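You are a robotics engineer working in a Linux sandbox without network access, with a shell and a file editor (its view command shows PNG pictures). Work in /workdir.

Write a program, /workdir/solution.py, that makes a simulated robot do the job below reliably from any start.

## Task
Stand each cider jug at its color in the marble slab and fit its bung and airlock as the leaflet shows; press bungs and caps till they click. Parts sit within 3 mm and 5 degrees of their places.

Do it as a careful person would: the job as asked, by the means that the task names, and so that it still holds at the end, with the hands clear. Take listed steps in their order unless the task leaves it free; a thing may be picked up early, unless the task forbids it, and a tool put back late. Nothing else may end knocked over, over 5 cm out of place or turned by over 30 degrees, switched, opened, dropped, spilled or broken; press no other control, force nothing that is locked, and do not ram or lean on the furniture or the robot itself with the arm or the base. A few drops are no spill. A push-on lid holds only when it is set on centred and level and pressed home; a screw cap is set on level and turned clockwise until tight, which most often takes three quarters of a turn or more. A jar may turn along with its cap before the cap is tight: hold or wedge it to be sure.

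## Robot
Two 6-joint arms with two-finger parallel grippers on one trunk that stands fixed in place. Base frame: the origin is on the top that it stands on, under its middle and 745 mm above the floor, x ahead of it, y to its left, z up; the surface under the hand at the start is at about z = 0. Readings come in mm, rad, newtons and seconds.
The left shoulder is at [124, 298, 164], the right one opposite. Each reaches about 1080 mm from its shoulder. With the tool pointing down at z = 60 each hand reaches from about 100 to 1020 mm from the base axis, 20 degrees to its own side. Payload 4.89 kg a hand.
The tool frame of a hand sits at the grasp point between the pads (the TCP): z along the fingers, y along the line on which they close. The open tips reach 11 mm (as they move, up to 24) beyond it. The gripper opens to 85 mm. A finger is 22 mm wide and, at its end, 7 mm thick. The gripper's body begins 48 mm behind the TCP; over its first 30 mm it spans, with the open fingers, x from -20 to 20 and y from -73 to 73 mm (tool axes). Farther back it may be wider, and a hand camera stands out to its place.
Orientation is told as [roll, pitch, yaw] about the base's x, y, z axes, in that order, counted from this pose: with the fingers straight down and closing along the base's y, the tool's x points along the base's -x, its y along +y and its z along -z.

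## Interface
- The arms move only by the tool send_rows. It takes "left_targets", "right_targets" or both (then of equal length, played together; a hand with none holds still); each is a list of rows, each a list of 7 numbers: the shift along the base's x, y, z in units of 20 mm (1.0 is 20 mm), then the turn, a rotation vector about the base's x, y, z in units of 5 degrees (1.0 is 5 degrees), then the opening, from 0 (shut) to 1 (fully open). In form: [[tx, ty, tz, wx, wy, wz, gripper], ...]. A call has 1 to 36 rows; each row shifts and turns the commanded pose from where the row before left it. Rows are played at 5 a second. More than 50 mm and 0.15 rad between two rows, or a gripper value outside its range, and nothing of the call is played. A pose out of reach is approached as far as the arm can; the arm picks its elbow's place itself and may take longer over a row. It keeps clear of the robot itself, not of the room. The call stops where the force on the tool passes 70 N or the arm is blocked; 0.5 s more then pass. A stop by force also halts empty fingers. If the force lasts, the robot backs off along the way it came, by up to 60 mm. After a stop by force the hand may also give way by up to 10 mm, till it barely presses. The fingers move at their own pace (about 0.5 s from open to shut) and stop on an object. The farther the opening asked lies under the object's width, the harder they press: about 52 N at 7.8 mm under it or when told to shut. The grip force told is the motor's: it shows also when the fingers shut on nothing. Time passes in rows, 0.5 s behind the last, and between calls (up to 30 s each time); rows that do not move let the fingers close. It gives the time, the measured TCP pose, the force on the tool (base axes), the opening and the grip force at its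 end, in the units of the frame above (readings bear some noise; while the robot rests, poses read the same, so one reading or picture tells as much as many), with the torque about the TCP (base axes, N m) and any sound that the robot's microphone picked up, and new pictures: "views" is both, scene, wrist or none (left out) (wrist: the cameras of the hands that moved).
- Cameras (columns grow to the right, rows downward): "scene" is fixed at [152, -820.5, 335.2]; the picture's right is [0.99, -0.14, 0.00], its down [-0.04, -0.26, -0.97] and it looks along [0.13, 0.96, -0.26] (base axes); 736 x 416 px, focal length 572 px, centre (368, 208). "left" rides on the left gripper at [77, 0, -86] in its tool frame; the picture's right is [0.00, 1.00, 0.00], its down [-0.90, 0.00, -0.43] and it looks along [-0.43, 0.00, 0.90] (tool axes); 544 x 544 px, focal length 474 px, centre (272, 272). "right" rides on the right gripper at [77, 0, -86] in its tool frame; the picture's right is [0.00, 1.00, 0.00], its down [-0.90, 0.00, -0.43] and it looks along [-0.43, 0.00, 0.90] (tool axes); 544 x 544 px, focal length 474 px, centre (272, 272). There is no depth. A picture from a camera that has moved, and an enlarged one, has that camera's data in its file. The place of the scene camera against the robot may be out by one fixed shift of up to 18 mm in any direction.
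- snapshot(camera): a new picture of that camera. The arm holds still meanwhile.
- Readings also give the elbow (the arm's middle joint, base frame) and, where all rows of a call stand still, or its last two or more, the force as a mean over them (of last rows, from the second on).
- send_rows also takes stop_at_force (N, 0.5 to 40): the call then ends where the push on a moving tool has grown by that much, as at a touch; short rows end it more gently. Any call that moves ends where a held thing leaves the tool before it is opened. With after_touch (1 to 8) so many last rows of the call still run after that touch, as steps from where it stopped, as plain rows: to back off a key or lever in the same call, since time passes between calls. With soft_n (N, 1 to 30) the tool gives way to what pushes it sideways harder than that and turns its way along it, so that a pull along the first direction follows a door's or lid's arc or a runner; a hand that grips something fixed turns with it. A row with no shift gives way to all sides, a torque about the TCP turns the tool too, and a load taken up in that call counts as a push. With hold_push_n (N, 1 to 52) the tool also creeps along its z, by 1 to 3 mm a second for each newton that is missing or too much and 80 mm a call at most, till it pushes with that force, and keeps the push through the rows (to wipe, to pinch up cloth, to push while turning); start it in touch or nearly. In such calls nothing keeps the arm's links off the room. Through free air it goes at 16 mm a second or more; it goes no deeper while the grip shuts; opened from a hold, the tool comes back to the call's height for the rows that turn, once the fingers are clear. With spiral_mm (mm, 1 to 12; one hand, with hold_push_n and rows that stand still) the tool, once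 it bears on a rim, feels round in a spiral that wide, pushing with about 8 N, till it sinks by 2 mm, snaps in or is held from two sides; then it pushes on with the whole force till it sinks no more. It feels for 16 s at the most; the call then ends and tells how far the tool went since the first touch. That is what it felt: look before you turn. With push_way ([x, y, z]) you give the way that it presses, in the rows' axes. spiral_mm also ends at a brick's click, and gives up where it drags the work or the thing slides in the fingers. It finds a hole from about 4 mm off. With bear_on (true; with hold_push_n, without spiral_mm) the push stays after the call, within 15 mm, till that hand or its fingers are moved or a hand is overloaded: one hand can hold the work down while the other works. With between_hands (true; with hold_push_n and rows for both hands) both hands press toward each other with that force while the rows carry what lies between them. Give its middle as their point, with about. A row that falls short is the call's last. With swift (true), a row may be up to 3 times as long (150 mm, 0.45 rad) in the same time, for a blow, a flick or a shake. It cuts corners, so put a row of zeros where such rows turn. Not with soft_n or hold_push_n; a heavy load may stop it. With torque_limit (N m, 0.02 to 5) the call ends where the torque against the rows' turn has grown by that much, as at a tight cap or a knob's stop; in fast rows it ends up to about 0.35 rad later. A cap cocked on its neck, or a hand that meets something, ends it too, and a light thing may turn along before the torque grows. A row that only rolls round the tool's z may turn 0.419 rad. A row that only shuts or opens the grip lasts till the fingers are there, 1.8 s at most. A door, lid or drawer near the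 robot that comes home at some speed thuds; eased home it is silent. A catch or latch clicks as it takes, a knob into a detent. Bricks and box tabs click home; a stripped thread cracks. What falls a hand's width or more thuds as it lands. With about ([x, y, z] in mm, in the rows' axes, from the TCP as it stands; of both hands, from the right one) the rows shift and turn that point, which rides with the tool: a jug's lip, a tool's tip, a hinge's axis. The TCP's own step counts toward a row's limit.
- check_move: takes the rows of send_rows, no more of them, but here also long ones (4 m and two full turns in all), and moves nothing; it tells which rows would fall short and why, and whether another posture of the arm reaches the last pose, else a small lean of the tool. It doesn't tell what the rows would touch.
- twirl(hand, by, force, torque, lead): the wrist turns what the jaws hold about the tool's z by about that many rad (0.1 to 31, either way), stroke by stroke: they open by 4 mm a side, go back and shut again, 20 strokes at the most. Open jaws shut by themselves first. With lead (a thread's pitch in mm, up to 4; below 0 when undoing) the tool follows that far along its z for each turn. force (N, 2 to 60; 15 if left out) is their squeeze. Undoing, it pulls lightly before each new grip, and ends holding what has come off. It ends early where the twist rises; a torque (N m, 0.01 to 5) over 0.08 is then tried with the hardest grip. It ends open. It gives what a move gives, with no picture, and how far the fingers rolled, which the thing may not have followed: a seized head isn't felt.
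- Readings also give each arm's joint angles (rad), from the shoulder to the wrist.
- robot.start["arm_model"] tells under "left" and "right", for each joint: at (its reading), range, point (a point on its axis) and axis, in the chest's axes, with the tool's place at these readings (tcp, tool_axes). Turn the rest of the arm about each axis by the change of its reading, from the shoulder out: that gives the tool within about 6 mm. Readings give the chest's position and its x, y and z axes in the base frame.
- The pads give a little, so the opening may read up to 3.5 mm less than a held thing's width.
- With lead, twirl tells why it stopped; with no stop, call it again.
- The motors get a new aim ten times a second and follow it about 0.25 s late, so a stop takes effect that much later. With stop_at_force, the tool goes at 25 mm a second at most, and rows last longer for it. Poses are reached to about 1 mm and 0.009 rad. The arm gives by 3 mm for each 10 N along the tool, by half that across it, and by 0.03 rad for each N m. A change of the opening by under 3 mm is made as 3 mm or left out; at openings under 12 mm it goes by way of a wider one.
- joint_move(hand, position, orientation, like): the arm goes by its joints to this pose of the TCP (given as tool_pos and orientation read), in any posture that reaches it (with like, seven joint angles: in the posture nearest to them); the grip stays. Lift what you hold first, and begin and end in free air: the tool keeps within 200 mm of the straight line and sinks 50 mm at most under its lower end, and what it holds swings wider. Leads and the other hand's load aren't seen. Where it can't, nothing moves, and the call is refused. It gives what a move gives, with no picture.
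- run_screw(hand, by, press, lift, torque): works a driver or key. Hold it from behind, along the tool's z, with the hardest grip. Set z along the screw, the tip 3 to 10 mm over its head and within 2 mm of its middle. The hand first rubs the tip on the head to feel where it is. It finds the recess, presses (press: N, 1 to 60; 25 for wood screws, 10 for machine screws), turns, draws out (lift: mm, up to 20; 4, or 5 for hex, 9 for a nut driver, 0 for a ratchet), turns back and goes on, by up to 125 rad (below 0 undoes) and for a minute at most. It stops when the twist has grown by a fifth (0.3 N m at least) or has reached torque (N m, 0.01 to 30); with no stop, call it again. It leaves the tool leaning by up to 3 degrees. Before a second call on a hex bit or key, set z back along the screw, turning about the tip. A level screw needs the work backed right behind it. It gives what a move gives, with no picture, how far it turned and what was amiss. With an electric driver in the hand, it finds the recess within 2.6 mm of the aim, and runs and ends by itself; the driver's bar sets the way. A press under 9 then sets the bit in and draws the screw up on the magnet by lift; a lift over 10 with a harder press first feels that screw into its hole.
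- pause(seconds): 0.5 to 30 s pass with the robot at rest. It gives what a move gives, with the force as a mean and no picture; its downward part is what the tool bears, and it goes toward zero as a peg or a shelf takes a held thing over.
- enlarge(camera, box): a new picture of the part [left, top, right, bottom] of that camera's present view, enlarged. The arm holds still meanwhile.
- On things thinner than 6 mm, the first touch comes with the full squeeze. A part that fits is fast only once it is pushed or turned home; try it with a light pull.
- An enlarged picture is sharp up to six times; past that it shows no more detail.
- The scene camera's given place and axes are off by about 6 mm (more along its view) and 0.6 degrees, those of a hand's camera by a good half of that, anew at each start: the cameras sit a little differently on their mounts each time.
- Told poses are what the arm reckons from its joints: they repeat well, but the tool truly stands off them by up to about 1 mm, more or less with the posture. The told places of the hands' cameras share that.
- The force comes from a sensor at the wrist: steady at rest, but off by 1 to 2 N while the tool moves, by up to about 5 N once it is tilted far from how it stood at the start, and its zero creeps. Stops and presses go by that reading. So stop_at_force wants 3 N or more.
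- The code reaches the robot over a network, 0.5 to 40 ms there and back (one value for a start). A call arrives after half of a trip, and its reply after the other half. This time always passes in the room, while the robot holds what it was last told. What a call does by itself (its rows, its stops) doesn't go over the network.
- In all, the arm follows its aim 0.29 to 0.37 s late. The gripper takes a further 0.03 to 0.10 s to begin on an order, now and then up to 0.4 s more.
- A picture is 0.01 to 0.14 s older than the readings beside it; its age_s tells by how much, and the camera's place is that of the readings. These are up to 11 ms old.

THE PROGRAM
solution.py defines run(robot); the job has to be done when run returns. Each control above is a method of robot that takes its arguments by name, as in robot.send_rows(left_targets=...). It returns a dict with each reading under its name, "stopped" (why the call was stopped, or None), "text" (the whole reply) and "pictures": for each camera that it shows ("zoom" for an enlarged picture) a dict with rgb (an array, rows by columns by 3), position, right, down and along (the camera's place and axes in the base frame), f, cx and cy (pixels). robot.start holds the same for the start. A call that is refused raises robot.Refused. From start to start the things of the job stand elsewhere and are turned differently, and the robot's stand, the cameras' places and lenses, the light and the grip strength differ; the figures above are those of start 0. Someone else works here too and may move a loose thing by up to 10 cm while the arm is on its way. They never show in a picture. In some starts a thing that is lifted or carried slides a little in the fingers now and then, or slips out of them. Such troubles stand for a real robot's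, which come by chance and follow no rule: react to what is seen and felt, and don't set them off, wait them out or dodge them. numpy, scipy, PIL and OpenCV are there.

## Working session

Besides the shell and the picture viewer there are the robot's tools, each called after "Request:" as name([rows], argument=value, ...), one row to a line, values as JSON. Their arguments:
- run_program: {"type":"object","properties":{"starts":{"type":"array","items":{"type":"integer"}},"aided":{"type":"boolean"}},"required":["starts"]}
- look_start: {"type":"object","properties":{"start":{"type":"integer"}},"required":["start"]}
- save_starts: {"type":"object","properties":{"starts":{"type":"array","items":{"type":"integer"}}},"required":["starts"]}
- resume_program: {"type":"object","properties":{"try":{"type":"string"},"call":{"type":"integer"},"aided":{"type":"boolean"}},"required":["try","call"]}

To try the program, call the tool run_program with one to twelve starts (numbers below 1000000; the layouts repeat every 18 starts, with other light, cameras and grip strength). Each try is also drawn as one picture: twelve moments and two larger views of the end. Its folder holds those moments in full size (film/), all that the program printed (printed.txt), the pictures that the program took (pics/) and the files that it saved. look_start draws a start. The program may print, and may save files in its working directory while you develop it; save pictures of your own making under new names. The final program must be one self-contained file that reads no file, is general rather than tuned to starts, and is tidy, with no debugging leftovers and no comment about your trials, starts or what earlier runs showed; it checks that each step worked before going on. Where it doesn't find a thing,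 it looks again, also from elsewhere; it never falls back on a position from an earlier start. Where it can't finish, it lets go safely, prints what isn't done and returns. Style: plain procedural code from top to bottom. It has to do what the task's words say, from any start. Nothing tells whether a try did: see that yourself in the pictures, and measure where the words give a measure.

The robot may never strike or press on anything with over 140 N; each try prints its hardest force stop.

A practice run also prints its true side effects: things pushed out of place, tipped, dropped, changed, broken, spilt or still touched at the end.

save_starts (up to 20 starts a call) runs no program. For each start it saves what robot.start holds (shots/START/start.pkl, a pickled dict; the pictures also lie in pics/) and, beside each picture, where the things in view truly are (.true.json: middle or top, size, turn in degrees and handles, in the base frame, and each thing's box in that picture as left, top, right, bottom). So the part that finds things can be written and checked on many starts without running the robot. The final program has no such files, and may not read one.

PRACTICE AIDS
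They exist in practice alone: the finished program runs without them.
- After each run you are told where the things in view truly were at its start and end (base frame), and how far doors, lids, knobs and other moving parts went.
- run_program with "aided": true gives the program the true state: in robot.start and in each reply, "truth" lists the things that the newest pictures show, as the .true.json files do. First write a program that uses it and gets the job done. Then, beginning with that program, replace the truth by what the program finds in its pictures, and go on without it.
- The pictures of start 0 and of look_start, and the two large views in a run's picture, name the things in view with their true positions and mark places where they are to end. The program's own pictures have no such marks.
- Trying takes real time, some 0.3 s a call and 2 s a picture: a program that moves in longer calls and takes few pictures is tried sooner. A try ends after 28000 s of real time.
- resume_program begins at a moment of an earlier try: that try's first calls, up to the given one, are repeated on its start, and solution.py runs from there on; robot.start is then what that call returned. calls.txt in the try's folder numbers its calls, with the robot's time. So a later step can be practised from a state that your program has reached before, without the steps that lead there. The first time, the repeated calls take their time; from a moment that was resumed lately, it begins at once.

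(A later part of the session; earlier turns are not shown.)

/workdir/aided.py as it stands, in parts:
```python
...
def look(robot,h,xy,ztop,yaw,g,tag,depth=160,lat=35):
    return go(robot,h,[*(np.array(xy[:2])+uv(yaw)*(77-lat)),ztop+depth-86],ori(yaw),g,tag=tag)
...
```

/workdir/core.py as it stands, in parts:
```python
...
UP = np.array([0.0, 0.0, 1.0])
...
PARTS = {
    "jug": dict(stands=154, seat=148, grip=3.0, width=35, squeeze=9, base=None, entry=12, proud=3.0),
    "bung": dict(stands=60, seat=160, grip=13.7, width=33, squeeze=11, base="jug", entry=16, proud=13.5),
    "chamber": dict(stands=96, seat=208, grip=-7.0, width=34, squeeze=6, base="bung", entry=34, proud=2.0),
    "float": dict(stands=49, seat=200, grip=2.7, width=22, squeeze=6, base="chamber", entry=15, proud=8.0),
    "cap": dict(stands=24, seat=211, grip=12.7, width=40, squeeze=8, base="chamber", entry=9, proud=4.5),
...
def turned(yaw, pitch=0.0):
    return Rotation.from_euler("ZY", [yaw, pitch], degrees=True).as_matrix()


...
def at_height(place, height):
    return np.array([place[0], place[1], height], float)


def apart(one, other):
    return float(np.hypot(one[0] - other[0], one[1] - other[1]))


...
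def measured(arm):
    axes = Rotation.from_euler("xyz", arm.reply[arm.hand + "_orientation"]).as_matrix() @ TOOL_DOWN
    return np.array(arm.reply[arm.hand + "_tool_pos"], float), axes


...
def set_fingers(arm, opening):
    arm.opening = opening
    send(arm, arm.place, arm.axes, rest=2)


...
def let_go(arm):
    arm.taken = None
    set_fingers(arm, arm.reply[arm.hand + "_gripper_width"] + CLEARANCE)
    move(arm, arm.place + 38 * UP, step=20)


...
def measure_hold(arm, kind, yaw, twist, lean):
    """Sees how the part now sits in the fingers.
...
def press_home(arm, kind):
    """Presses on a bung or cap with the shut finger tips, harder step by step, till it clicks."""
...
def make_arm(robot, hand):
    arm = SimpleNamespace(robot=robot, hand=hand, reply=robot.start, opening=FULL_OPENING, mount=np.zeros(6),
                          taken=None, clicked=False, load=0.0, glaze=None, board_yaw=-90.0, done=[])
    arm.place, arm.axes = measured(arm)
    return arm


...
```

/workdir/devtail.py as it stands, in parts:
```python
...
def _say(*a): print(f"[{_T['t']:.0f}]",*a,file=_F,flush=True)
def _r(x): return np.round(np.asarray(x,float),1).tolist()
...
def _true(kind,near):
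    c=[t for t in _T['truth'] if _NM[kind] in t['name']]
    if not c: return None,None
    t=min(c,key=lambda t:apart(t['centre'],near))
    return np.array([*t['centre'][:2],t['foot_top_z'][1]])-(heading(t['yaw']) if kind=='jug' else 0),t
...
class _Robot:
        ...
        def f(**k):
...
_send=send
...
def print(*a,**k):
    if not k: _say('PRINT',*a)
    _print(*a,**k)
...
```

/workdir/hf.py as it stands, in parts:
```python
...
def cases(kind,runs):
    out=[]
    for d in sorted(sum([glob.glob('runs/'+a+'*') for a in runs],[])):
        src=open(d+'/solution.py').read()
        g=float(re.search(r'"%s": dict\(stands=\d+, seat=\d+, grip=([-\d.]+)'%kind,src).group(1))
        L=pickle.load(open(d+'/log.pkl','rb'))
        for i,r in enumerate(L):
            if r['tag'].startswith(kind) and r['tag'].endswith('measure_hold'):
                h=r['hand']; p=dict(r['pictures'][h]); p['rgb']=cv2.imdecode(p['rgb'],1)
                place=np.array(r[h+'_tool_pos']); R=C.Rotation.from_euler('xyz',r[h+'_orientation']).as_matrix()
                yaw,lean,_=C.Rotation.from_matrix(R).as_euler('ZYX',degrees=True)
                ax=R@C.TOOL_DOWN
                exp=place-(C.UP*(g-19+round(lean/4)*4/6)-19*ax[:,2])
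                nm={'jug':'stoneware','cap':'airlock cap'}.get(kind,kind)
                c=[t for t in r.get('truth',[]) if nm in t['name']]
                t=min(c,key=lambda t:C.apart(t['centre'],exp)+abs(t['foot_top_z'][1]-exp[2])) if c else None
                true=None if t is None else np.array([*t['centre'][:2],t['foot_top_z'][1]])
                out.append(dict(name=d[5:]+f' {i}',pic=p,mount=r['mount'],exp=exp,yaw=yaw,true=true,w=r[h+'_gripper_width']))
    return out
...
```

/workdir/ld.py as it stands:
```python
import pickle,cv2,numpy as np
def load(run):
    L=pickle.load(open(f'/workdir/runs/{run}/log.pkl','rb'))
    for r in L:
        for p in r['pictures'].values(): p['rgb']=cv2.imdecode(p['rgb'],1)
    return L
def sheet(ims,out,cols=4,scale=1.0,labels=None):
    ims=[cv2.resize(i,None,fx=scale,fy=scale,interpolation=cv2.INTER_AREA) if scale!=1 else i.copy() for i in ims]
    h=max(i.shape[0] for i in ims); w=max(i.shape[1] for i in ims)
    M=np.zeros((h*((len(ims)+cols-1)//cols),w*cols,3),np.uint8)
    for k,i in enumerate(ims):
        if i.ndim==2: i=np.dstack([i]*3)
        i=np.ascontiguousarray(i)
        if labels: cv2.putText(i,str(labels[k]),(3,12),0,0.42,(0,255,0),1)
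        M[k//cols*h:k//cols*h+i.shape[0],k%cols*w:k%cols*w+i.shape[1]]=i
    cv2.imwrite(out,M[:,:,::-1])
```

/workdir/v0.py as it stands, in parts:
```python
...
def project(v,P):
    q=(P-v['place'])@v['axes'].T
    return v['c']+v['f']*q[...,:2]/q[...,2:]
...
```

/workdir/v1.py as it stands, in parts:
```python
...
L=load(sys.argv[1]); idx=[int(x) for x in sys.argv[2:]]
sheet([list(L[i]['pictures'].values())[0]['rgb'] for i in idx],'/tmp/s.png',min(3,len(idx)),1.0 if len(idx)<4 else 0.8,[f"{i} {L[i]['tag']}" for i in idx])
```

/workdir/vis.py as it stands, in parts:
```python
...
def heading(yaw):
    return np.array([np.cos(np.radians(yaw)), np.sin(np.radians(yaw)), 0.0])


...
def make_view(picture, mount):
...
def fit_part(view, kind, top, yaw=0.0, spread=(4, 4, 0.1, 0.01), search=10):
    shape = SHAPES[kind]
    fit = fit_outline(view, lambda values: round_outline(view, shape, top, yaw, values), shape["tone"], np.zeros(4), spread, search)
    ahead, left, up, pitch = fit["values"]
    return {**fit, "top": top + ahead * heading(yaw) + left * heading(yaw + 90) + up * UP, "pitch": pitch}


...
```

```bash
cd /workdir && cat > hf3.py <<'E'
from hf import *
ims=[];lab=[]
for d in sorted(glob.glob('runs/026*')+glob.glob('runs/022*')):
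    L=pickle.load(open(d+'/log.pkl','rb'))
    for i,r in enumerate(L):
        if r['tag']=='float check_fitted':
            h=r['hand']; p=dict(r['pictures'][h]); p['rgb']=cv2.imdecode(p['rgb'],1)
            v=C.make_view(p,r['mount'])
            tf=min([t for t in r['truth'] if 'float' in t['name'] and t['centre'][2]>150],key=lambda t:C.apart(t['centre'],r[h+'_tool_pos']))
            tc=min([t for t in r['truth'] if 'chamber' in t['name']],key=lambda t:C.apart(t['centre'],tf['centre']))
            c=C.fit_part(v,'chamber',C.at_height(tc['centre'],208),search=8); f=C.fit_part(v,'float',C.at_height(c['top'],200),search=12)
            yaw=np.degrees(r[h+'_orientation'][2])
            print(d[5:],h[0],'true',np.subtract(tf['centre'],tc['centre'])[:2],'seen',(f['top']-c['top'])[:2].round(1),'tool',((f['top']-c['top'])@C.turned(yaw))[:2].round(1),'sup %.2f %.2f'%(c['support'],f['support']),'tilt',tf['tilt'])
            q=C.project(v,C.at_height(c['top'],195)).astype(int)
            ims.append(cv2.resize(p['rgb'][max(q[1]-70,0):q[1]+70,q[0]-70:q[0]+70],None,fx=1.5,fy=1.5)); lab.append(d[9:]+h[0])
sheet(ims[15:],'/tmp/s.png',5,1.0,lab[15:])
E
python3 hf3.py
```

```text
022_start11 l true [ 0. -1.] seen [ 0.4 -0.6] tool [ 0.7 -0.1] sup 0.91 0.67 tilt 0
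022_start11 r true [1. 1.] seen [0.6 0.6] tool [-0.   0.8] sup 0.96 0.62 tilt 0
022_start13 l true [0. 0.] seen [ 0.5 -0. ] tool [0.4 0.3] sup 0.80 0.60 tilt 0
022_start13 r true [0. 0.] seen [ 0.  -0.3] tool [ 0.2 -0.2] sup 0.80 0.66 tilt 0
022_start14 l true [-1.  0.] seen [-0.8  0.6] tool [-0.8 -0.6] sup 0.86 0.55 tilt 0
022_start14 r true [1. 0.] seen [ 0.4 -0.4] tool [0.5 0.2] sup 0.82 0.74 tilt 0
022_start15 l true [ 2. -1.] seen [ 2.  -1.1] tool [ 2.3 -0.3] sup 0.86 0.67 tilt 0
022_start15 r true [1. 0.] seen [ 0.9 -0.6] tool [ 1.1 -0.2] sup 0.93 0.88 tilt 0
022_start16 l true [1. 0.] seen [ 0.8 -0.4] tool [ 0.9 -0.2] sup 0.89 0.65 tilt 0
022_start17 l true [ 1. -1.] seen [ 1.1 -0.5] tool [1.2 0. ] sup 0.86 0.66 tilt 0
022_start17 r true [-1.  1.] seen [0.  0.1] tool [-0.   0.1] sup 0.90 0.97 tilt 0
022_start3 l true [ 0. -1.] seen [ 0.1 -0.9] tool [ 0.5 -0.7] sup 0.87 0.64 tilt 0
022_start3 r true [0. 1.] seen [0.3 0.3] tool [0.1 0.5] sup 0.89 0.69 tilt 0
022_start4 l true [ 1. -1.] seen [ 1.1 -0.7] tool [1.1 0.7] sup 0.79 0.52 tilt 0
022_start4 r true [-1. -1.] seen [-1.6 -0.7] tool [-0.2 -1.7] sup 0.91 0.52 tilt 0
026_start18 l true [1. 1.] seen [0.2 0.3] tool [-0.   0.4] sup 0.89 0.69 tilt 0
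026_start18 r true [0. 0.] seen [0.5 0.3] tool [0.2 0.5] sup 0.90 0.69 tilt 0
026_start19 l true [0. 1.] seen [0.2 0.3] tool [0.1 0.4] sup 0.85 0.58 tilt 0
026_start19 r true [0. 0.] seen [ 0.4 -0.1] tool [0.4 0.1] sup 0.87 0.89 tilt 0
026_start20 l true [0. 1.] seen [0.2 0.3] tool [0.  0.3] sup 0.86 0.70 tilt 0
026_start20 r true [1. 0.] seen [ 1.2 -0.1] tool [1.  0.5] sup 0.84 0.94 tilt 0
026_start23 l true [ 1. -1.] seen [ 1.4 -0.2] tool [1.2 0.7] sup 0.86 0.70 tilt 0
026_start23 r true [0. 0.] seen [ 0.1 -0.1] tool [ 0.2 -0. ] sup 0.89 0.81 tilt 0
026_start24 l true [0. 1.] seen [-0.   0.8] tool [-0.5  0.5] sup 0.90 0.69 tilt 0
026_start24 r true [ 2. -2.] seen [ 1.6 -2.1] tool [ 2.6 -0.4] sup 0.88 0.61 tilt 0
026_start25 l true [ 0. -1.] seen [ 0.2 -0.3] tool [ 0.3 -0.2] sup 0.91 0.72 tilt 0
026_start25 r true [0. 0.] seen [0.6 0.4] tool [0.4 0.5] sup 0.85 0.63 tilt 0
026_start27 l true [ 0. -1.] seen [ 0.3 -0.4] tool [ 0.5 -0.1] sup 0.85 0.58 tilt 0
026_start27 r true [-1.  0.] seen [-0.7 -0.5] tool [-0.1 -0.9] sup 0.85 0.55 tilt 0
026_start28 l true [-1.  0.] seen [-0.5 -0.4] tool [-0.1 -0.6] sup 0.80 0.64 tilt 0
026_start28 r true [-1.  0.] seen [-0.3  0.6] tool [-0.7  0.2] sup 0.88 0.65 tilt 0
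026_start30 l true [1. 0.] seen [1.2 0. ] tool [0.5 1. ] sup 0.86 0.68 tilt 0
026_start30 r true [0. 0.] seen [ 0.3 -0.3] tool [0.4 0.1] sup 0.89 0.80 tilt 0
026_start34 l true [-2.  0.] seen [-1.9 -0.1] tool [-1.8 -0.5] sup 0.94 0.69 tilt 0
026_start34 r true [1. 1.] seen [0.4 1. ] tool [0.1 1.1] sup 0.88 0.73 tilt 0
```

View /tmp/s.png

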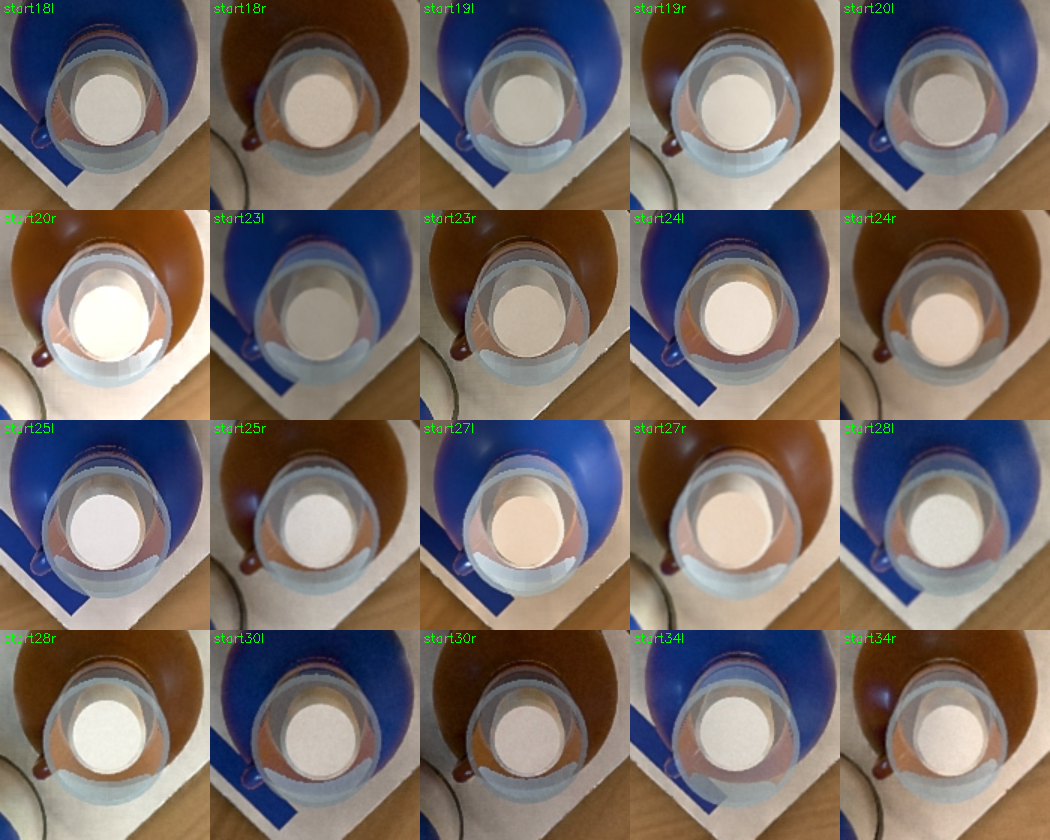

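```bash
cd /workdir && cat > hf4.py <<'E'
from hf import *
for d in sorted(sum([glob.glob('runs/'+a+'*') for a in sys.argv[1:]],[])):
    L=pickle.load(open(d+'/log.pkl','rb')); S={}
    for i,r in enumerate(L):
        for tf in [t for t in r.get('truth',[]) if 'float' in t['name'] and 175<t['centre'][2]<186]:
            c=[t for t in r['truth'] if 'chamber' in t['name'] and C.apart(t['centre'],tf['centre'])<10]
            if c: S.setdefault(int(tf['centre'][1]>[t for t in r['truth'] if 'slab' in t['name']][0]['centre'][1]),[]).append(f"{r['t']:.0f}:{tf['centre'][0]-c[0]['centre'][0]:.0f},{tf['centre'][1]-c[0]['centre'][1]:.0f}"+(f"t{tf['tilt']}" if tf['tilt'] else ''))
    for k in S: print(d[5:],['blue ','brown'][k],' '.join(S[k]))
E
python3 hf4.py 026_start18 026_start20 026_start24 026_start34 026_start23; grep -A12 "left cap" runs/026_start24/out.txt | cut -c1-140
```

```text
[349] ===== left cap call 304
[352] #63 seek cap [273.3, 304.0, 24.0] sup 1.00 err [-0.7, -0.0, -0.0] tyaw -95.0 tilt 0 
[352] grasp (45, 4) facing -95.2
[356] #64 close [-0.3, -1.0, 0.0] sup 0.93 err [-1.0, -1.0, 0.0] tyaw -95.0 tilt 0
[366] #65 seek chamber in the slab [314.6, 25.6, 208.0] sup 0.92 err [-0.4, -0.4, -0.0] tyaw -89.0 tilt 0 
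[368] #66 hold: slide [-0.4, -1.4, -0.5] turn [0.0, 0.0, 0.0] sup 0.82 w 39.1 err [-1.9, -1.1, -0.8] tyaw -89.0 tilt 0
[372]   guard 6 stopped off [0.1, -0.5, 5.3] F [-1.0, -0.1, 1.2]
[380]   guard 5 stopped off [0.7, 0.3, 6.2] F [-0.3, -0.1, 0.7]
[384]    !! ['heard: snap']
[384]   press [5, 12, 17, 20, 26] z 234.1 True
[389] ===== right cap call 342
[392] #68 seek cap [270.8, -303.6, 24.0] sup 0.99 err [0.8, -0.6, -0.0] tyaw -85.0 tilt 0 
[392] grasp (45, 4) facing -85.0Traceback (most recent call last):
  File "/workdir/hf4.py", line 7, in <module>
    if c: S.setdefault(int(tf['centre'][1]>[t for t in r['truth'] if 'slab' in t['name']][0]['centre'][1]),[]).append(f"{r['t']:.0f}:{tf['centre'][0]-c[0]['centre'][0]:.0f},{tf['centre'][1]-c[0]['centre'][1]:.0f}"+(f"t{tf['tilt']}" if tf['tilt'] else ''))
                                                                                                                         ~^^^^^
KeyError: 't'
```

```bash
cd /workdir && sed -i "s/{r\['t'\]:.0f}/{r['call']}/" hf4.py && python3 hf4.py 026_start18 026_start20 026_start24 026_start34 026_start23; grep -h "cap call" runs/026_start{18,20,24,34,23}/out.txt | tr '\n' ' '
```

```text
026_start18 blue  283:1,1 287:1,1 290:1,1 294:1,1 302:1,1 305:1,1 313:1,1 317:1,1 320:1,1 324:1,1 332:1,1 335:1,1 353:0,0t1 356:0,0t1 362:0,0t1 370:0,0t1 373:0,0t1
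026_start18 brown 313:0,0 317:0,0 320:0,0 324:0,0 332:0,0 335:0,0 353:0,0 356:0,0 362:0,0 370:0,0 373:0,0
026_start20 blue  278:0,1 282:0,1 285:0,1 289:0,1 297:0,1 300:0,1 308:0,1 312:0,1 315:0,1 319:0,1 327:0,1 330:0,1 348:0,1 351:0,1 357:0,1 365:0,1 368:0,1
026_start20 brown 308:1,0 312:1,0 315:1,0 319:1,0 327:1,0 330:1,0 348:1,-1 351:1,-1 357:1,-1 365:1,-1 368:1,-1
026_start23 blue  280:1,-1 284:1,-1 287:1,-1 291:1,-1 299:1,-1 302:1,-1 310:1,-1 314:1,-1 317:1,-1 325:1,-1 333:1,-1 336:1,-1 354:0,1 357:0,1 361:0,1 369:0,1 372:0,1
026_start23 brown 310:0,0 314:0,0 317:0,0 325:0,0 333:0,0 336:0,0 354:0,0 357:0,0 361:0,0 369:0,0 372:0,0
026_start24 blue  273:0,1 277:0,1 280:0,1 284:0,1 292:0,1 295:0,1 303:0,1 307:0,1 310:0,1 316:0,1 324:0,1 327:0,1 345:-2,2 348:-2,2 354:-2,2 362:-2,2 365:-2,2
026_start24 brown 303:2,-2 307:2,-2 310:2,-2 316:2,-2 324:2,-2 327:2,-2 345:2,-2 348:2,-2 354:2,-2 362:2,-2 365:2,-2
026_start34 blue  281:-2,0 285:-2,0 288:-2,0 292:-2,0 300:-2,0 303:-2,0 311:-2,0 315:-2,0 318:-2,0 324:-2,0 332:-2,0 335:-2,0 352:-2,-1 355:-2,-1 361:-2,-1 369:-2,-1 372:-2,-1
026_start34 brown 311:1,1 315:1,1 318:1,1 324:1,1 332:1,1 335:1,1 352:1,1 355:1,1 361:1,1 369:1,1 372:1,1
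[356] ===== left cap call 314 [398] ===== right cap call 350 [356] ===== left cap call 309 [397] ===== right cap call 345 [349] ===== left cap call 304 [389] ===== right cap call 342 [342] ===== left cap call 312 [381] ===== right cap call 349 [358] ===== left cap call 311 [399] ===== right cap call 351 
```

```bash
cd /workdir && sed -n '322,343p' runs/026_start24/calls.txt | tr '\n' ';' && python3 - <<'E'
import pickle
L=pickle.load(open('/workdir/runs/026_start24/log.pkl','rb'))
print(L[65]['call'],L[65]['tag'],L[66]['call'],L[66]['tag'],list(map(float,L[66]['mount'].round(5))))
E
cat > exp_tail.py <<'E'
def _exp(robot):
    _T['calls']=0
    hand='left'
    arm=make_arm(robot,hand); arm.glaze='blue'
    arm.mount=np.array(MOUNT)
    arm.opening=32; arm.taken=(arm.place,arm.axes)
    arm.slab={'yaw':-88.3}; arm.axis=np.array([314.6,25.6,208.0])
    def rep(tag):
        a=arm.reply; robot.snapshot(camera='scene')
        g=lambda k:(lambda t:(t['centre'],t['yaw'],t['tilt']))(_true(k,arm.axis)[1])
        _say(tag,'tcp',a[hand+'_tool_pos'],'F',a[hand+'_ft_force'],'float',g('float'),'ch',g('chamber'),'cap',g('cap'))
    global send
    old=send
    def send(*a,**k):
        out=old(*a,**k); rep('send'); return out
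    kind='cap'; twist,lean=45,4; yaw=arm.slab['yaw']+twist; part=PARTS[kind]
    seat=at_height(arm.axis,211)
    rep('start')
    axes,to_top=measure_hold(arm,kind,yaw,twist,lean)
    place=seat-to_top
    send(arm, place + (part["entry"] + 8) * UP, axes, rest=2)
    send(arm, place - 4 * UP, axes, step=3, stop_at_force=6)
    let_go(arm)
    press_home(arm,kind)
_run=_exp
E
python3 - <<'E'
import pickle
L=pickle.load(open('/workdir/runs/026_start24/log.pkl','rb'))
open('/workdir/solution.py','w').write(open('/workdir/core.py').read()+open('/workdir/devtail.py').read()+'MOUNT=%r\n'%list(map(float,L[66]['mount']))+open('/workdir/exp_tail.py').read())
E
```

```text
322 363.1 s check_move;323 366.0 s send_rows;324 366.0 s snapshot;325 367.1 s send_rows;326 368.4 s send_rows;327 368.4 s snapshot;328 369.7 s send_rows;329 371.8 s send_rows;330 373.2 s send_rows;331 374.2 s send_rows;332 375.1 s send_rows;333 376.7 s send_rows;334 380.1 s send_rows;335 380.9 s send_rows;336 381.8 s send_rows;337 382.6 s send_rows;338 383.4 s send_rows;339 384.2 s send_rows;340 385.5 s send_rows;341 386.5 s send_rows;342 389.4 s send_rows;343 389.4 s check_move;324 cap locate_seat 327 cap measure_hold [-1.86431, 3.43128, 0.04724, 0.00754, -0.0033, -0.00511]
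```

Request:
resume_program(try="026_start24", call=327, aided=true)

```text
start 24: the program ran to its end; ended at 386 s after 28 calls; force stops 0; side effects: none; picture: runs/027_start24/film.png
truly, at the start (base frame, mm): marble jug slab middle [312.0, 80.0, 9.0], turned -88.0 degrees; brown stoneware jug middle [355.0, -183.0, 83.0], turned -50.0 degrees; airlock chamber middle [253.0, -168.0, 55.0], turned -85.0 degrees; blue stoneware jug middle [379.0, 408.0, 83.0], turned -60.0 degrees; airlock chamber middle [281.0, 440.0, 55.0], turned -95.0 degrees; airlock float middle [369.0, 304.0, 31.0], turned -95.0 degrees; rubber bung middle [258.0, -231.0, 46.0], turned -85.0 degrees; rubber bung middle [275.0, 377.0, 46.0], turned -95.0 degrees; airlock cap middle [274.0, 304.0, 18.0], turned -95.0 degrees; airlock leaflet middle [581.0, 33.0, 133.0], turned -97.0 degrees; blue jug board middle [330.0, 367.0, 24.0], turned -95.0 degrees; brown jug board middle [314.0, -231.0, 24.0], turned -85.0 degrees
truly, at the end (base frame, mm): marble jug slab middle [312.0, 80.0, 9.0], turned -88.0 degrees; brown stoneware jug middle [312.0, 137.0, 77.0], turned -88.0 degrees; airlock chamber middle [312.0, 138.0, 167.0], turned -89.0 degrees; airlock float middle [314.0, 136.0, 182.0], turned -89.0 degrees; blue stoneware jug middle [315.0, 25.0, 77.0], turned -88.0 degrees; airlock chamber middle [316.0, 26.0, 167.0], turned -89.0 degrees; airlock float middle [316.0, 27.0, 182.0], turned -88.0 degrees; rubber bung middle [312.0, 137.0, 146.0], turned -88.0 degrees; airlock cap middle [270.0, -303.0, 18.0], turned -85.0 degrees; rubber bung middle [315.0, 26.0, 146.0], turned -88.0 degrees; airlock cap middle [316.0, 26.0, 205.0], turned -88.0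 degrees; small green t-shirt middle [317.0, -526.0, 32.0], its own corners (two of the hem, then the upper outer ends) [[241.0, -531.0, 2.0], [311.0, -523.0, 1.0], [370.0, -620.0, 1.0], [264.0, -456.0, 1.0]], the middle of its top edge [409.0, -552.0, 2.0], 20% lying open; airlock leaflet middle [581.0, 33.0, 133.0], turned -97.0 degrees; brown jug board middle [314.0, -230.0, 24.0], turned -85.0 degrees; blue jug board middle [329.0, 367.0, 24.0], turned -95.0 degrees
```

```bash
cd /workdir && sed 's/\.0\b//g' runs/027_start24/out.txt | cut -c1-200
```

```text
[0] start tcp [316.2, 24.7, 254.9] F [-1, 0.1, 0.1] float ([315, 27, 182], -88, 0) ch ([315, 26, 167], -89, 0) cap ([316, 26, 235], -89, 0)
[0] #1 hold: slide [-0, -1.2, -0.2] turn [0, 0, 0] sup 0.83 w 39.1 err [-1.6, -1.2, -0.6] tyaw -89 tilt 0
[370] send tcp [316.6, 26, 241.5] F [-0.2, -0.2, -0.2] float ([315, 27, 182], -88, 0) ch ([315, 26, 167], -89, 0) cap ([316, 27, 222], -88, 0)
[372]   guard 6 stopped off [-0, -0.1, 5.6] F [-0.6, 0.6, 0.5]
[372] send tcp [316.4, 25.4, 226.1] F [-0.6, 0.6, 0.5] float ([315, 27, 182], -88, 0) ch ([315, 27, 167], -89, 0) cap ([316, 27, 206], -88, 0)
[374] send tcp [316.4, 25.4, 226.1] F [-0.2, 0.6, -0.5] float ([315, 27, 182], -88, 0) ch ([315, 27, 167], -89, 0) cap ([316, 27, 206], -88, 0)
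[375] send tcp [316, 25.4, 264.2] F [-0.1, -0.2, -1] float ([315, 27, 182], -88, 0) ch ([315, 27, 167], -89, 0) cap ([316, 27, 206], -88, 0)
[376] send tcp [314.8, 25.5, 269.5] F [0, 0.6, -0.7] float ([315, 27, 182], -88, 0) ch ([315, 27, 167], -89, 0) cap ([316, 27, 206], -88, 0)
[377] send tcp [314.8, 25.6, 269.5] F [-0.2, 0.5, -0.6] float ([315, 27, 182], -88, 0) ch ([315, 27, 167], -89, 0) cap ([316, 27, 206], -88, 0)
[380]   guard 5 stopped off [0.6, -0.2, 6.1] F [0.2, 0.2, 1.4]
[380] send tcp [315.2, 25.4, 235.8] F [0.2, 0.2, 1.4] float ([315, 27, 182], -88, 0) ch ([315, 27, 167], -89, 0) cap ([316, 27, 206], -88, 0)
[381] send tcp [315.3, 25.3, 235.7] F [-0.5, 0.4, 5.1] float ([315, 27, 181], -88, 0) ch ([315, 26, 167], -89, 0) cap ([316, 26, 206], -88, 0)
[382] send tcp [315.5, 25, 235.4] F [-1.1, 1.1, 12.1] float ([316, 27, 181], -88, 0) ch ([315, 26, 167], -89, 0) cap ([316, 26, 206], -88, 0)
[383] send tcp [315.3, 25.3, 235.2] F [-1.2, 0.4, 16.5] float ([316, 27, 181], -88, 0) ch ([316, 26, 167], -89, 0) cap ([316, 26, 206], -88, 0)
[384] send tcp [315.4, 25, 235] F [-1.6, 1, 20.9] float ([316, 27, 181], -88, 0) ch ([316, 26, 167], -89, 0) cap ([316, 26, 206], -88, 0)
[385]    !! ['heard: snap']
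[385] send tcp [315, 24.6, 233.9] F [-3.2, 1.8, 26.5] float ([316, 27, 181], -88, 0) ch ([316, 26, 167], -89, 0) cap ([316, 26, 205], -88, 0)
[386] send tcp [314.6, 25.9, 268.9] F [-0.1, 0, -0.5] float ([316, 27, 182], -88, 0) ch ([316, 26, 167], -89, 0) cap ([316, 26, 205], -88, 0)
```

```bash
cd /workdir && cat > solution.py <<'E'
def run(robot):
    r=robot.snapshot(camera='scene')
    print([(t['name'][-5:],t['centre'],t['tilt']) for t in r['truth'] if 'airlock' in t['name'] and t['centre'][2]>150 and t['centre'][1]<80], robot.start['left_ft_force'])
E
```

```text
(no output)
```

Request:
resume_program(try="026_start24", call=338, aided=true)

```text
start 24: the program ran to its end; ended at 383 s after 1 calls; force stops 0; side effects: cider cap is still touched; picture: runs/028_start24/film.png
truly, at the start (base frame, mm): marble jug slab middle [312.0, 80.0, 9.0], turned -88.0 degrees; brown stoneware jug middle [355.0, -183.0, 83.0], turned -50.0 degrees; airlock chamber middle [253.0, -168.0, 55.0], turned -85.0 degrees; blue stoneware jug middle [379.0, 408.0, 83.0], turned -60.0 degrees; airlock chamber middle [281.0, 440.0, 55.0], turned -95.0 degrees; airlock float middle [369.0, 304.0, 31.0], turned -95.0 degrees; rubber bung middle [258.0, -231.0, 46.0], turned -85.0 degrees; rubber bung middle [275.0, 377.0, 46.0], turned -95.0 degrees; airlock cap middle [274.0, 304.0, 18.0], turned -95.0 degrees; airlock leaflet middle [581.0, 33.0, 133.0], turned -97.0 degrees; blue jug board middle [330.0, 367.0, 24.0], turned -95.0 degrees; brown jug board middle [314.0, -231.0, 24.0], turned -85.0 degrees
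truly, at the end (base frame, mm): marble jug slab middle [312.0, 80.0, 9.0], turned -88.0 degrees; brown stoneware jug middle [312.0, 137.0, 77.0], turned -88.0 degrees; airlock chamber middle [312.0, 138.0, 167.0], turned -89.0 degrees; airlock float middle [314.0, 136.0, 182.0], turned -89.0 degrees; blue stoneware jug middle [315.0, 25.0, 77.0], turned -88.0 degrees; airlock chamber middle [316.0, 26.0, 167.0], turned -88.0 degrees; airlock float middle [314.0, 28.0, 181.0], turned -87.0 degrees; rubber bung middle [312.0, 137.0, 146.0], turned -88.0 degrees; airlock cap middle [270.0, -303.0, 18.0], turned -85.0 degrees; rubber bung middle [315.0, 26.0, 146.0], turned -88.0 degrees; airlock cap middle [317.0, 25.0, 206.0], turned -89.0 degrees; small green t-shirt middle [317.0, -526.0, 32.0], its own corners (two of the hem, then the upper outer ends) [[241.0, -531.0, 2.0], [311.0, -523.0, 1.0], [370.0, -620.0, 1.0], [264.0, -456.0, 1.0]], the middle of its top edge [409.0, -552.0, 2.0], 20% lying open; airlock leaflet middle [581.0, 33.0, 133.0], turned -97.0 degrees; brown jug board middle [314.0, -230.0, 24.0], turned -85.0 degrees; blue jug board middle [329.0, 367.0, 24.0], turned -95.0 degrees
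[('amber', [316.0, 26.0, 167.0], 1), ('float', [314.0, 28.0, 181.0], 1), ('k cap', [317.0, 25.0, 206.0], 0)] [-2.2, 0.6, 20.4]
```

Request:
resume_program(try="026_start24", call=333, aided=true)

```text
start 24: the program ran to its end; ended at 377 s after 1 calls; force stops 0; side effects: none; picture: runs/029_start24/film.png
truly, at the start (base frame, mm): marble jug slab middle [312.0, 80.0, 9.0], turned -88.0 degrees; brown stoneware jug middle [355.0, -183.0, 83.0], turned -50.0 degrees; airlock chamber middle [253.0, -168.0, 55.0], turned -85.0 degrees; blue stoneware jug middle [379.0, 408.0, 83.0], turned -60.0 degrees; airlock chamber middle [281.0, 440.0, 55.0], turned -95.0 degrees; airlock float middle [369.0, 304.0, 31.0], turned -95.0 degrees; rubber bung middle [258.0, -231.0, 46.0], turned -85.0 degrees; rubber bung middle [275.0, 377.0, 46.0], turned -95.0 degrees; airlock cap middle [274.0, 304.0, 18.0], turned -95.0 degrees; airlock leaflet middle [581.0, 33.0, 133.0], turned -97.0 degrees; blue jug board middle [330.0, 367.0, 24.0], turned -95.0 degrees; brown jug board middle [314.0, -231.0, 24.0], turned -85.0 degrees
truly, at the end (base frame, mm): marble jug slab middle [312.0, 80.0, 9.0], turned -88.0 degrees; brown stoneware jug middle [312.0, 137.0, 77.0], turned -88.0 degrees; airlock chamber middle [312.0, 138.0, 167.0], turned -89.0 degrees; airlock float middle [314.0, 136.0, 182.0], turned -89.0 degrees; blue stoneware jug middle [315.0, 25.0, 77.0], turned -88.0 degrees; airlock chamber middle [316.0, 26.0, 167.0], turned -88.0 degrees; airlock float middle [314.0, 28.0, 182.0], turned -87.0 degrees; rubber bung middle [312.0, 137.0, 146.0], turned -88.0 degrees; airlock cap middle [270.0, -303.0, 18.0], turned -85.0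 degrees; rubber bung middle [315.0, 26.0, 146.0], turned -88.0 degrees; airlock cap middle [316.0, 26.0, 206.0], turned -89.0 degrees; small green t-shirt middle [317.0, -526.0, 32.0], its own corners (two of the hem, then the upper outer ends) [[241.0, -531.0, 2.0], [311.0, -523.0, 1.0], [370.0, -620.0, 1.0], [264.0, -456.0, 1.0]], the middle of its top edge [409.0, -552.0, 2.0], 20% lying open; airlock leaflet middle [581.0, 33.0, 133.0], turned -97.0 degrees; brown jug board middle [314.0, -230.0, 24.0], turned -85.0 degrees; blue jug board middle [329.0, 367.0, 24.0], turned -95.0 degrees
[('amber', [316.0, 26.0, 167.0], 0), ('float', [314.0, 28.0, 182.0], 0), ('k cap', [316.0, 26.0, 206.0], 0)] [-0.3, 0.1, -0.4]
```

```bash
cd /workdir && cat > exp_tail.py <<'E'
def _exp(robot):
    _T['calls']=0
    hand='left'
    arm=make_arm(robot,hand); arm.glaze='blue'
    arm.mount=np.array(MOUNT)
    arm.opening=32; arm.taken=None
    arm.slab={'yaw':-88.3}; arm.axis=np.array([314.6,25.6,208.0])
    def rep(tag):
        a=arm.reply; robot.snapshot(camera='scene'); _LOG.pop()
        g=lambda k:(lambda t:' '.join('%.0f'%x for x in np.subtract(t['centre'],[315,26,0]))+(' t%d'%t['tilt'] if t['tilt'] else ''))(_true(k,arm.axis)[1])
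        _say(tag,'z',a[hand+'_tool_pos'][2],'F',a[hand+'_ft_force'],'float',g('float'),'| ch',g('chamber'),'| cap',g('cap'))
    kind='cap'; twist,lean=45,4; yaw=arm.slab['yaw']+twist; part=PARTS[kind]
    seat=at_height(arm.axis,211)
    rep('start')
    axes,to_top=measure_hold(arm,kind,yaw,twist,lean)
    place0=seat-to_top
    for off in [(0,0),(0.8,0),(-0.8,0),(0,0.8),(0,-0.8),(1.5,0),(-1.5,0),(0,1.5),(0,-1.5)]:
        place=place0+[*off,0]
        _send(arm, place + (part["entry"] + 8) * UP, axes, rest=2)
        _send(arm, place - 4 * UP, axes, step=3, stop_at_force=6); rep(f'set {off}')
        _send(arm, place + (part["entry"] + 8) * UP, axes, step=2); rep('   up')
    for off in [(0,0),(0.8,0),(-0.8,0),(0,0.8),(0,-0.8)]:
        place=place0+[*off,0]
        _send(arm, place + (part["entry"] + 8) * UP, axes, rest=2)
        _send(arm, place - 4 * UP, axes, step=3, stop_at_force=6); rep(f'set {off}')
        set_fingers(arm,61); rep('   open')
        _send(arm,at_height(place0,arm.place[2]),axes)
        set_fingers(arm,32); rep('   shut')
        _send(arm, place + (part["entry"] + 8) * UP, axes, step=2); rep('   up')
_run=_exp
E
cat > mkexp.py <<'E'
import pickle,sys
L=pickle.load(open('/workdir/runs/%s/log.pkl'%sys.argv[1],'rb'))
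m=[r for r in L if r['hand']==sys.argv[2]][-1]['mount']
open('/workdir/solution.py','w').write(open('/workdir/core.py').read()+open('/workdir/devtail.py').read()+'MOUNT=%r\n'%list(map(float,m))+open('/workdir/exp_tail.py').read())
E
python3 mkexp.py 026_start24 left
```

```text
(no output)
```

Request:
resume_program(try="026_start24", call=327, aided=true)

```text
start 24: the program ran to its end; ended at 464 s after 97 calls; force stops 0; side effects: cider cap is still touched; picture: runs/030_start24/film.png
truly, at the start (base frame, mm): marble jug slab middle [312.0, 80.0, 9.0], turned -88.0 degrees; brown stoneware jug middle [355.0, -183.0, 83.0], turned -50.0 degrees; airlock chamber middle [253.0, -168.0, 55.0], turned -85.0 degrees; blue stoneware jug middle [379.0, 408.0, 83.0], turned -60.0 degrees; airlock chamber middle [281.0, 440.0, 55.0], turned -95.0 degrees; airlock float middle [369.0, 304.0, 31.0], turned -95.0 degrees; rubber bung middle [258.0, -231.0, 46.0], turned -85.0 degrees; rubber bung middle [275.0, 377.0, 46.0], turned -95.0 degrees; airlock cap middle [274.0, 304.0, 18.0], turned -95.0 degrees; airlock leaflet middle [581.0, 33.0, 133.0], turned -97.0 degrees; blue jug board middle [330.0, 367.0, 24.0], turned -95.0 degrees; brown jug board middle [314.0, -231.0, 24.0], turned -85.0 degrees
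truly, at the end (base frame, mm): marble jug slab middle [312.0, 80.0, 9.0], turned -88.0 degrees; brown stoneware jug middle [312.0, 137.0, 77.0], turned -88.0 degrees; airlock chamber middle [312.0, 138.0, 167.0], turned -89.0 degrees; airlock float middle [314.0, 136.0, 182.0], turned -89.0 degrees; blue stoneware jug middle [315.0, 25.0, 77.0], turned -88.0 degrees; airlock chamber middle [316.0, 26.0, 167.0], turned -94.0 degrees; airlock float middle [318.0, 29.0, 182.0], turned -91.0 degrees; rubber bung middle [312.0, 137.0, 146.0], turned -88.0 degrees; airlock cap middle [270.0, -303.0, 18.0], turned -85.0 degrees; rubber bung middle [315.0, 26.0, 146.0], turned -88.0 degrees; airlock cap middle [316.0, 26.0, 223.0], turned -89.0 degrees; small green t-shirt middle [317.0, -526.0, 32.0], its own corners (two of the hem, then the upper outer ends) [[241.0, -531.0, 2.0], [311.0, -523.0, 1.0], [370.0, -620.0, 1.0], [264.0, -456.0, 1.0]], the middle of its top edge [409.0, -552.0, 2.0], 20% lying open; airlock leaflet middle [581.0, 33.0, 133.0], turned -97.0 degrees; brown jug board middle [314.0, -230.0, 24.0], turned -85.0 degrees; blue jug board middle [329.0, 367.0, 24.0], turned -95.0 degrees
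```

```bash
cd /workdir && cat runs/030_start24/out.txt | cut -c1-150
```

```text
[0] start z 255.1 F [-1.0, 0.1, 0.1] float 0 1 182 | ch 0 0 167 | cap 1 0 235
[0] #0 hold: slide [-0.1, -1.4, -0.5] turn [0.0, 0.0, 0.0] sup 0.84 w 39.1 err [-1.6, -1.4, -0.7] tyaw -89.0 tilt 0
[372] set (0, 0) z 226.3 F [-0.3, 0.1, 0.8] float 0 1 182 | ch 0 0 167 | cap 1 1 206
[374]    up z 241.0 F [-0.7, 0.0, -1.0] float 0 1 182 | ch 0 0 167 | cap 1 1 221
[378] set (0.8, 0) z 226.0 F [-0.5, 0.4, 1.6] float 1 1 182 | ch 1 0 167 | cap 1 1 206
[380]    up z 241.8 F [0.0, 0.0, -0.7] float 1 1 182 | ch 0 0 167 | cap 2 1 222
[383] set (-0.8, 0) z 226.0 F [-0.2, -0.1, 1.2] float 0 0 182 | ch 0 0 167 | cap 0 1 206
[386]    up z 241.9 F [0.0, 0.5, -0.8] float 0 0 182 | ch 0 0 167 | cap 0 1 222
[389] set (0, 0.8) z 233.8 F [-0.5, -0.3, 0.9] float 0 0 182 | ch 0 0 167 | cap 1 1 214
[390]    up z 241.7 F [-0.3, 0.4, -1.2] float 0 0 182 | ch 0 0 167 | cap 1 2 222
[393] set (0, -0.8) z 226.2 F [-0.3, 0.6, 0.5] float 1 0 182 | ch 0 0 167 | cap 1 0 206
[396]    up z 241.4 F [-0.9, 0.0, -0.7] float 1 0 182 | ch 0 0 167 | cap 1 0 221
[398] set (1.5, 0) z 233.7 F [-0.2, 0.0, 1.3] float 1 0 182 | ch 0 0 167 | cap 3 0 214
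[400]    up z 241.8 F [-0.6, 0.5, -0.9] float 1 0 182 | ch 0 0 167 | cap 2 1 222
[403] set (-1.5, 0) z 226.1 F [-0.1, 0.4, 0.5] float 1 1 182 | ch 0 0 167 | cap 0 1 206
[406]    up z 242.0 F [-0.3, 0.2, -1.1] float 1 1 182 | ch 0 0 167 | cap 0 1 222
[408] set (0, 1.5) z 233.8 F [-0.8, 0.5, 0.9] float 1 1 182 | ch 0 0 167 | cap 1 2 214
[410]    up z 241.6 F [-0.2, 0.3, -0.5] float 1 1 182 | ch 0 0 167 | cap 1 2 222
[413] set (0, -1.5) z 233.6 F [-0.2, 0.5, 0.4] float 1 1 182 | ch 0 0 167 | cap 1 -1 214 t1
[414]    up z 241.4 F [0.1, 0.2, -1.2] float 1 1 182 | ch 0 0 167 | cap 1 0 222 t1
[418] set (0, 0) z 226.0 F [-0.5, 0.8, 1.1] float 2 1 182 | ch 0 0 167 | cap 1 0 206 t1
[419]    open z 226.0 F [-0.2, 0.9, -0.4] float 2 1 182 | ch 0 0 167 | cap 1 1 206
[422]    shut z 226.1 F [-0.2, 0.6, -0.6] float 1 1 182 t1 | ch 1 1 167 t1 | cap 1 1 207 t1
[424]    up z 241.5 F [-0.7, 0.4, -1.2] float 1 1 182 t1 | ch 0 1 167 t1 | cap 1 2 222 t1
[427] set (0.8, 0) z 225.5 F [-0.9, 0.3, 0.9] float 2 1 182 | ch 1 1 167 | cap 1 1 207
[429]    open z 225.5 F [-0.9, 0.7, -0.2] float 2 1 182 | ch 0 1 167 | cap 1 1 206
[432]    shut z 225.6 F [-0.6, 0.5, -0.4] float 2 1 182 t1 | ch 0 1 167 t1 | cap 1 1 207
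[434]    up z 241.7 F [-0.6, -0.2, -1.5] float 2 1 182 | ch 0 1 167 | cap 2 1 223
[438] set (-0.8, 0) z 225.2 F [-0.6, 0.3, 0.9] float 2 1 182 | ch 0 1 167 | cap 1 1 206
[439]    open z 225.1 F [-0.5, 0.4, 0.1] float 2 1 182 | ch 0 1 167 | cap 1 1 206
[441]    shut z 225.6 F [-1.5, 0.2, 1.1] float 2 1 182 t1 | ch 1 1 167 t1 | cap 2 1 207 t2
[444]    up z 241.3 F [-0.1, 0.1, -0.8] float 2 1 182 | ch 0 1 167 | cap 0 1 223 t2
[447] set (0, 0.8) z 225.1 F [-1.2, 0.4, 0.7] float 3 2 182 | ch 0 1 167 | cap 1 1 207 t2
[449]    open z 225.1 F [-0.6, 0.6, 0.4] float 2 2 182 | ch 0 1 167 | cap 1 1 206
[451]    shut z 225.5 F [-0.3, 0.1, 0.2] float 2 2 182 | ch 0 1 167 | cap 1 1 206 t1
[454]    up z 241.5 F [-0.3, -0.2, -0.7] float 3 2 182 | ch 0 1 167 | cap 1 2 222 t1
[457] set (0, -0.8) z 225.6 F [-1.0, 0.8, 0.8] float 3 2 182 | ch 1 0 167 | cap 1 0 206 t1
[458]    open z 225.6 F [-0.8, 0.6, -0.3] float 3 2 182 | ch 1 0 167 | cap 1 0 206
[461]    shut z 225.5 F [-0.7, 0.7, -0.4] float 3 3 182 t1 | ch 1 0 167 t1 | cap 2 1 207
[464]    up z 241.5 F [-0.5, 0.3, -1.1] float 3 3 182 t1 | ch 1 0 167 t1 | cap 1 0 223
```

```bash
cd /workdir
cat > exp_tail.py <<'E'
def _exp(robot):
    _T['calls']=0
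    hand='left'
    arm=make_arm(robot,hand); arm.glaze='blue'
    arm.mount=np.array(MOUNT)
    arm.opening=32; arm.taken=None
    arm.slab={'yaw':-88.3}; arm.axis=np.array([314.6,25.6,208.0])
    kind='cap'; twist,lean=45,4; yaw=arm.slab['yaw']+twist; part=PARTS[kind]
    seat=at_height(arm.axis,211)
    axes,to_top=measure_hold(arm,kind,yaw,twist,lean)
    place0=seat-to_top; last=[None]
    def rep(tag):
        _send(arm,at_height(place0+25*heading(yaw),300),axes,step=40)
        v=look(arm); _LOG.pop()
        c=fit_part(v,'chamber',arm.axis,search=8); f=fit_part(v,'float',at_height(c['top'],200),search=12)
        o=(f['top']-c['top'])[:2]
        _say(tag,'float',_r(o),'moved','' if last[0] is None else '%.2f'%np.linalg.norm(o-last[0]),'sup %.2f %.2f'%(c['support'],f['support'])); last[0]=o
    rep('start')
    for off in [(0.5,0),(-1.1,0),(-0.3,0.4),(-0.3,-1.1),(0.4,-0.8),(-0.9,0.3),(-0.3,-0.3)]:
      for step in (3,1):
        place=place0+[*off,0]
        _send(arm, place + 31 * UP, axes, step=25)
        _send(arm, place + (part["entry"] + 4) * UP, axes, rest=2)
        _send(arm, place - 4 * UP, axes, step=step, stop_at_force=6); z=measured(arm)[0][2]
        _send(arm, place + (part["entry"] + 3) * UP, axes, step=0.7); rep(f'step {step} {off} z {z}')
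_run=_exp
E
python3 mkexp.py 026_start24 left
```

```text
(no output)
```

Request:
resume_program(try="026_start24", call=327, aided=true)

```text
start 24: the program ran to its end; ended at 514 s after 87 calls; force stops 0; side effects: cider cap is still touched; picture: runs/031_start24/film.png
truly, at the start (base frame, mm): marble jug slab middle [312.0, 80.0, 9.0], turned -88.0 degrees; brown stoneware jug middle [355.0, -183.0, 83.0], turned -50.0 degrees; airlock chamber middle [253.0, -168.0, 55.0], turned -85.0 degrees; blue stoneware jug middle [379.0, 408.0, 83.0], turned -60.0 degrees; airlock chamber middle [281.0, 440.0, 55.0], turned -95.0 degrees; airlock float middle [369.0, 304.0, 31.0], turned -95.0 degrees; rubber bung middle [258.0, -231.0, 46.0], turned -85.0 degrees; rubber bung middle [275.0, 377.0, 46.0], turned -95.0 degrees; airlock cap middle [274.0, 304.0, 18.0], turned -95.0 degrees; airlock leaflet middle [581.0, 33.0, 133.0], turned -97.0 degrees; blue jug board middle [330.0, 367.0, 24.0], turned -95.0 degrees; brown jug board middle [314.0, -231.0, 24.0], turned -85.0 degrees
truly, at the end (base frame, mm): marble jug slab middle [312.0, 80.0, 9.0], turned -88.0 degrees; brown stoneware jug middle [312.0, 137.0, 77.0], turned -88.0 degrees; airlock chamber middle [312.0, 138.0, 167.0], turned -89.0 degrees; airlock float middle [314.0, 136.0, 182.0], turned -89.0 degrees; blue stoneware jug middle [315.0, 25.0, 77.0], turned -88.0 degrees; airlock chamber middle [315.0, 26.0, 167.0], turned -88.0 degrees; airlock float middle [314.0, 29.0, 182.0], turned -89.0 degrees; rubber bung middle [312.0, 137.0, 146.0], turned -88.0 degrees; airlock cap middle [270.0, -303.0, 18.0], turned -85.0 degrees; rubber bung middle [315.0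, 26.0, 146.0], turned -88.0 degrees; airlock cap middle [334.0, 10.0, 281.0], turned -88.0 degrees; small green t-shirt middle [317.0, -526.0, 32.0], its own corners (two of the hem, then the upper outer ends) [[241.0, -531.0, 2.0], [311.0, -523.0, 1.0], [370.0, -620.0, 1.0], [264.0, -456.0, 1.0]], the middle of its top edge [409.0, -552.0, 2.0], 20% lying open; airlock leaflet middle [581.0, 33.0, 133.0], turned -97.0 degrees; brown jug board middle [314.0, -230.0, 24.0], turned -85.0 degrees
```

```bash
cd /workdir && cat $(ls -d runs/0*_start24 | tail -1)/out.txt | cut -c1-150
```

```text
[0] #0 hold: slide [-0.2, -1.4, -0.5] turn [0.0, 0.0, 0.0] sup 0.83 w 39.1 err [-1.6, -1.3, -0.8] tyaw -89.0 tilt 0
[370] start float [-0.1, 0.8] moved  sup 0.82 0.73
[379] step 3 (0.5, 0) z 226.1 float [0.6, 1.2] moved 0.80 sup 0.81 0.77
[390] step 1 (0.5, 0) z 226.0 float [0.5, 1.3] moved 0.12 sup 0.77 0.60
[400] step 3 (-1.1, 0) z 226.0 float [1.9, 1.4] moved 1.37 sup 0.84 0.35
[411] step 1 (-1.1, 0) z 226.0 float [1.6, 0.7] moved 0.77 sup 0.81 0.36
[420] step 3 (-0.3, 0.4) z 226.1 float [1.4, 1.4] moved 0.70 sup 0.80 0.39
[432] step 1 (-0.3, 0.4) z 225.9 float [0.4, 0.9] moved 1.05 sup 0.79 0.32
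[441] step 3 (-0.3, -1.1) z 226.1 float [0.5, 1.0] moved 0.13 sup 0.79 0.34
[452] step 1 (-0.3, -1.1) z 226.1 float [0.8, 0.6] moved 0.48 sup 0.78 0.43
[462] step 3 (0.4, -0.8) z 226.0 float [0.5, 0.5] moved 0.32 sup 0.81 0.38
[473] step 1 (0.4, -0.8) z 226.2 float [0.6, 0.7] moved 0.18 sup 0.81 0.49
[482] step 3 (-0.9, 0.3) z 226.4 float [-1.0, 2.2] moved 2.28 sup 0.88 0.59
[493] step 1 (-0.9, 0.3) z 226.1 float [-1.2, 2.6] moved 0.42 sup 0.86 0.58
[502] step 3 (-0.3, -0.3) z 226.2 float [-1.2, 2.7] moved 0.08 sup 0.83 0.59
[514] step 1 (-0.3, -0.3) z 226.1 float [-1.2, 2.7] moved 0.03 sup 0.82 0.60
```

```bash
cd /workdir && cat > hf5.py <<'E'
from hf import *
import hf
def build():
    out={}
    for kind in ('float','cap','chamber','bung'):
        S=cases(kind,['022','026'])
        for s in S:
            run,i=s['name'].split(); 
            if out.get('run')!=run: out['run']=run; out['L']=pickle.load(open(f'runs/{run}/log.pkl','rb'))
            r=out['L'][int(i)]; base=C.PARTS[kind]['base']
            s['base']=np.array(min([t for t in r['truth'] if {'jug':'stoneware'}.get(base,base) in t['name']],key=lambda t:C.apart(t['centre'],s['exp']))['centre'])
            m=re.findall(r'#%d seek .*? \[(.*?)\]'%(int(i)-1),open(f'runs/{run}/out.txt').read()); s['far']=np.array(eval(m[0]))
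        out[kind]=S
    out.pop('L'); out.pop('run'); pickle.dump(out,open('/tmp/hf.pkl','wb'))
build()
S=pickle.load(open('/tmp/hf.pkl','rb'))
ims=[];lab=[]
for k in ('cap','chamber','bung'):
    for s in S[k][16:36:4]: ims.append(s['pic']['rgb'][170:490,140:404]); lab.append(s['name'][4:])
sheet(ims,'/tmp/s.png',5,1.0,lab)
E
python3 hf5.py
```

```text
(no output)
```

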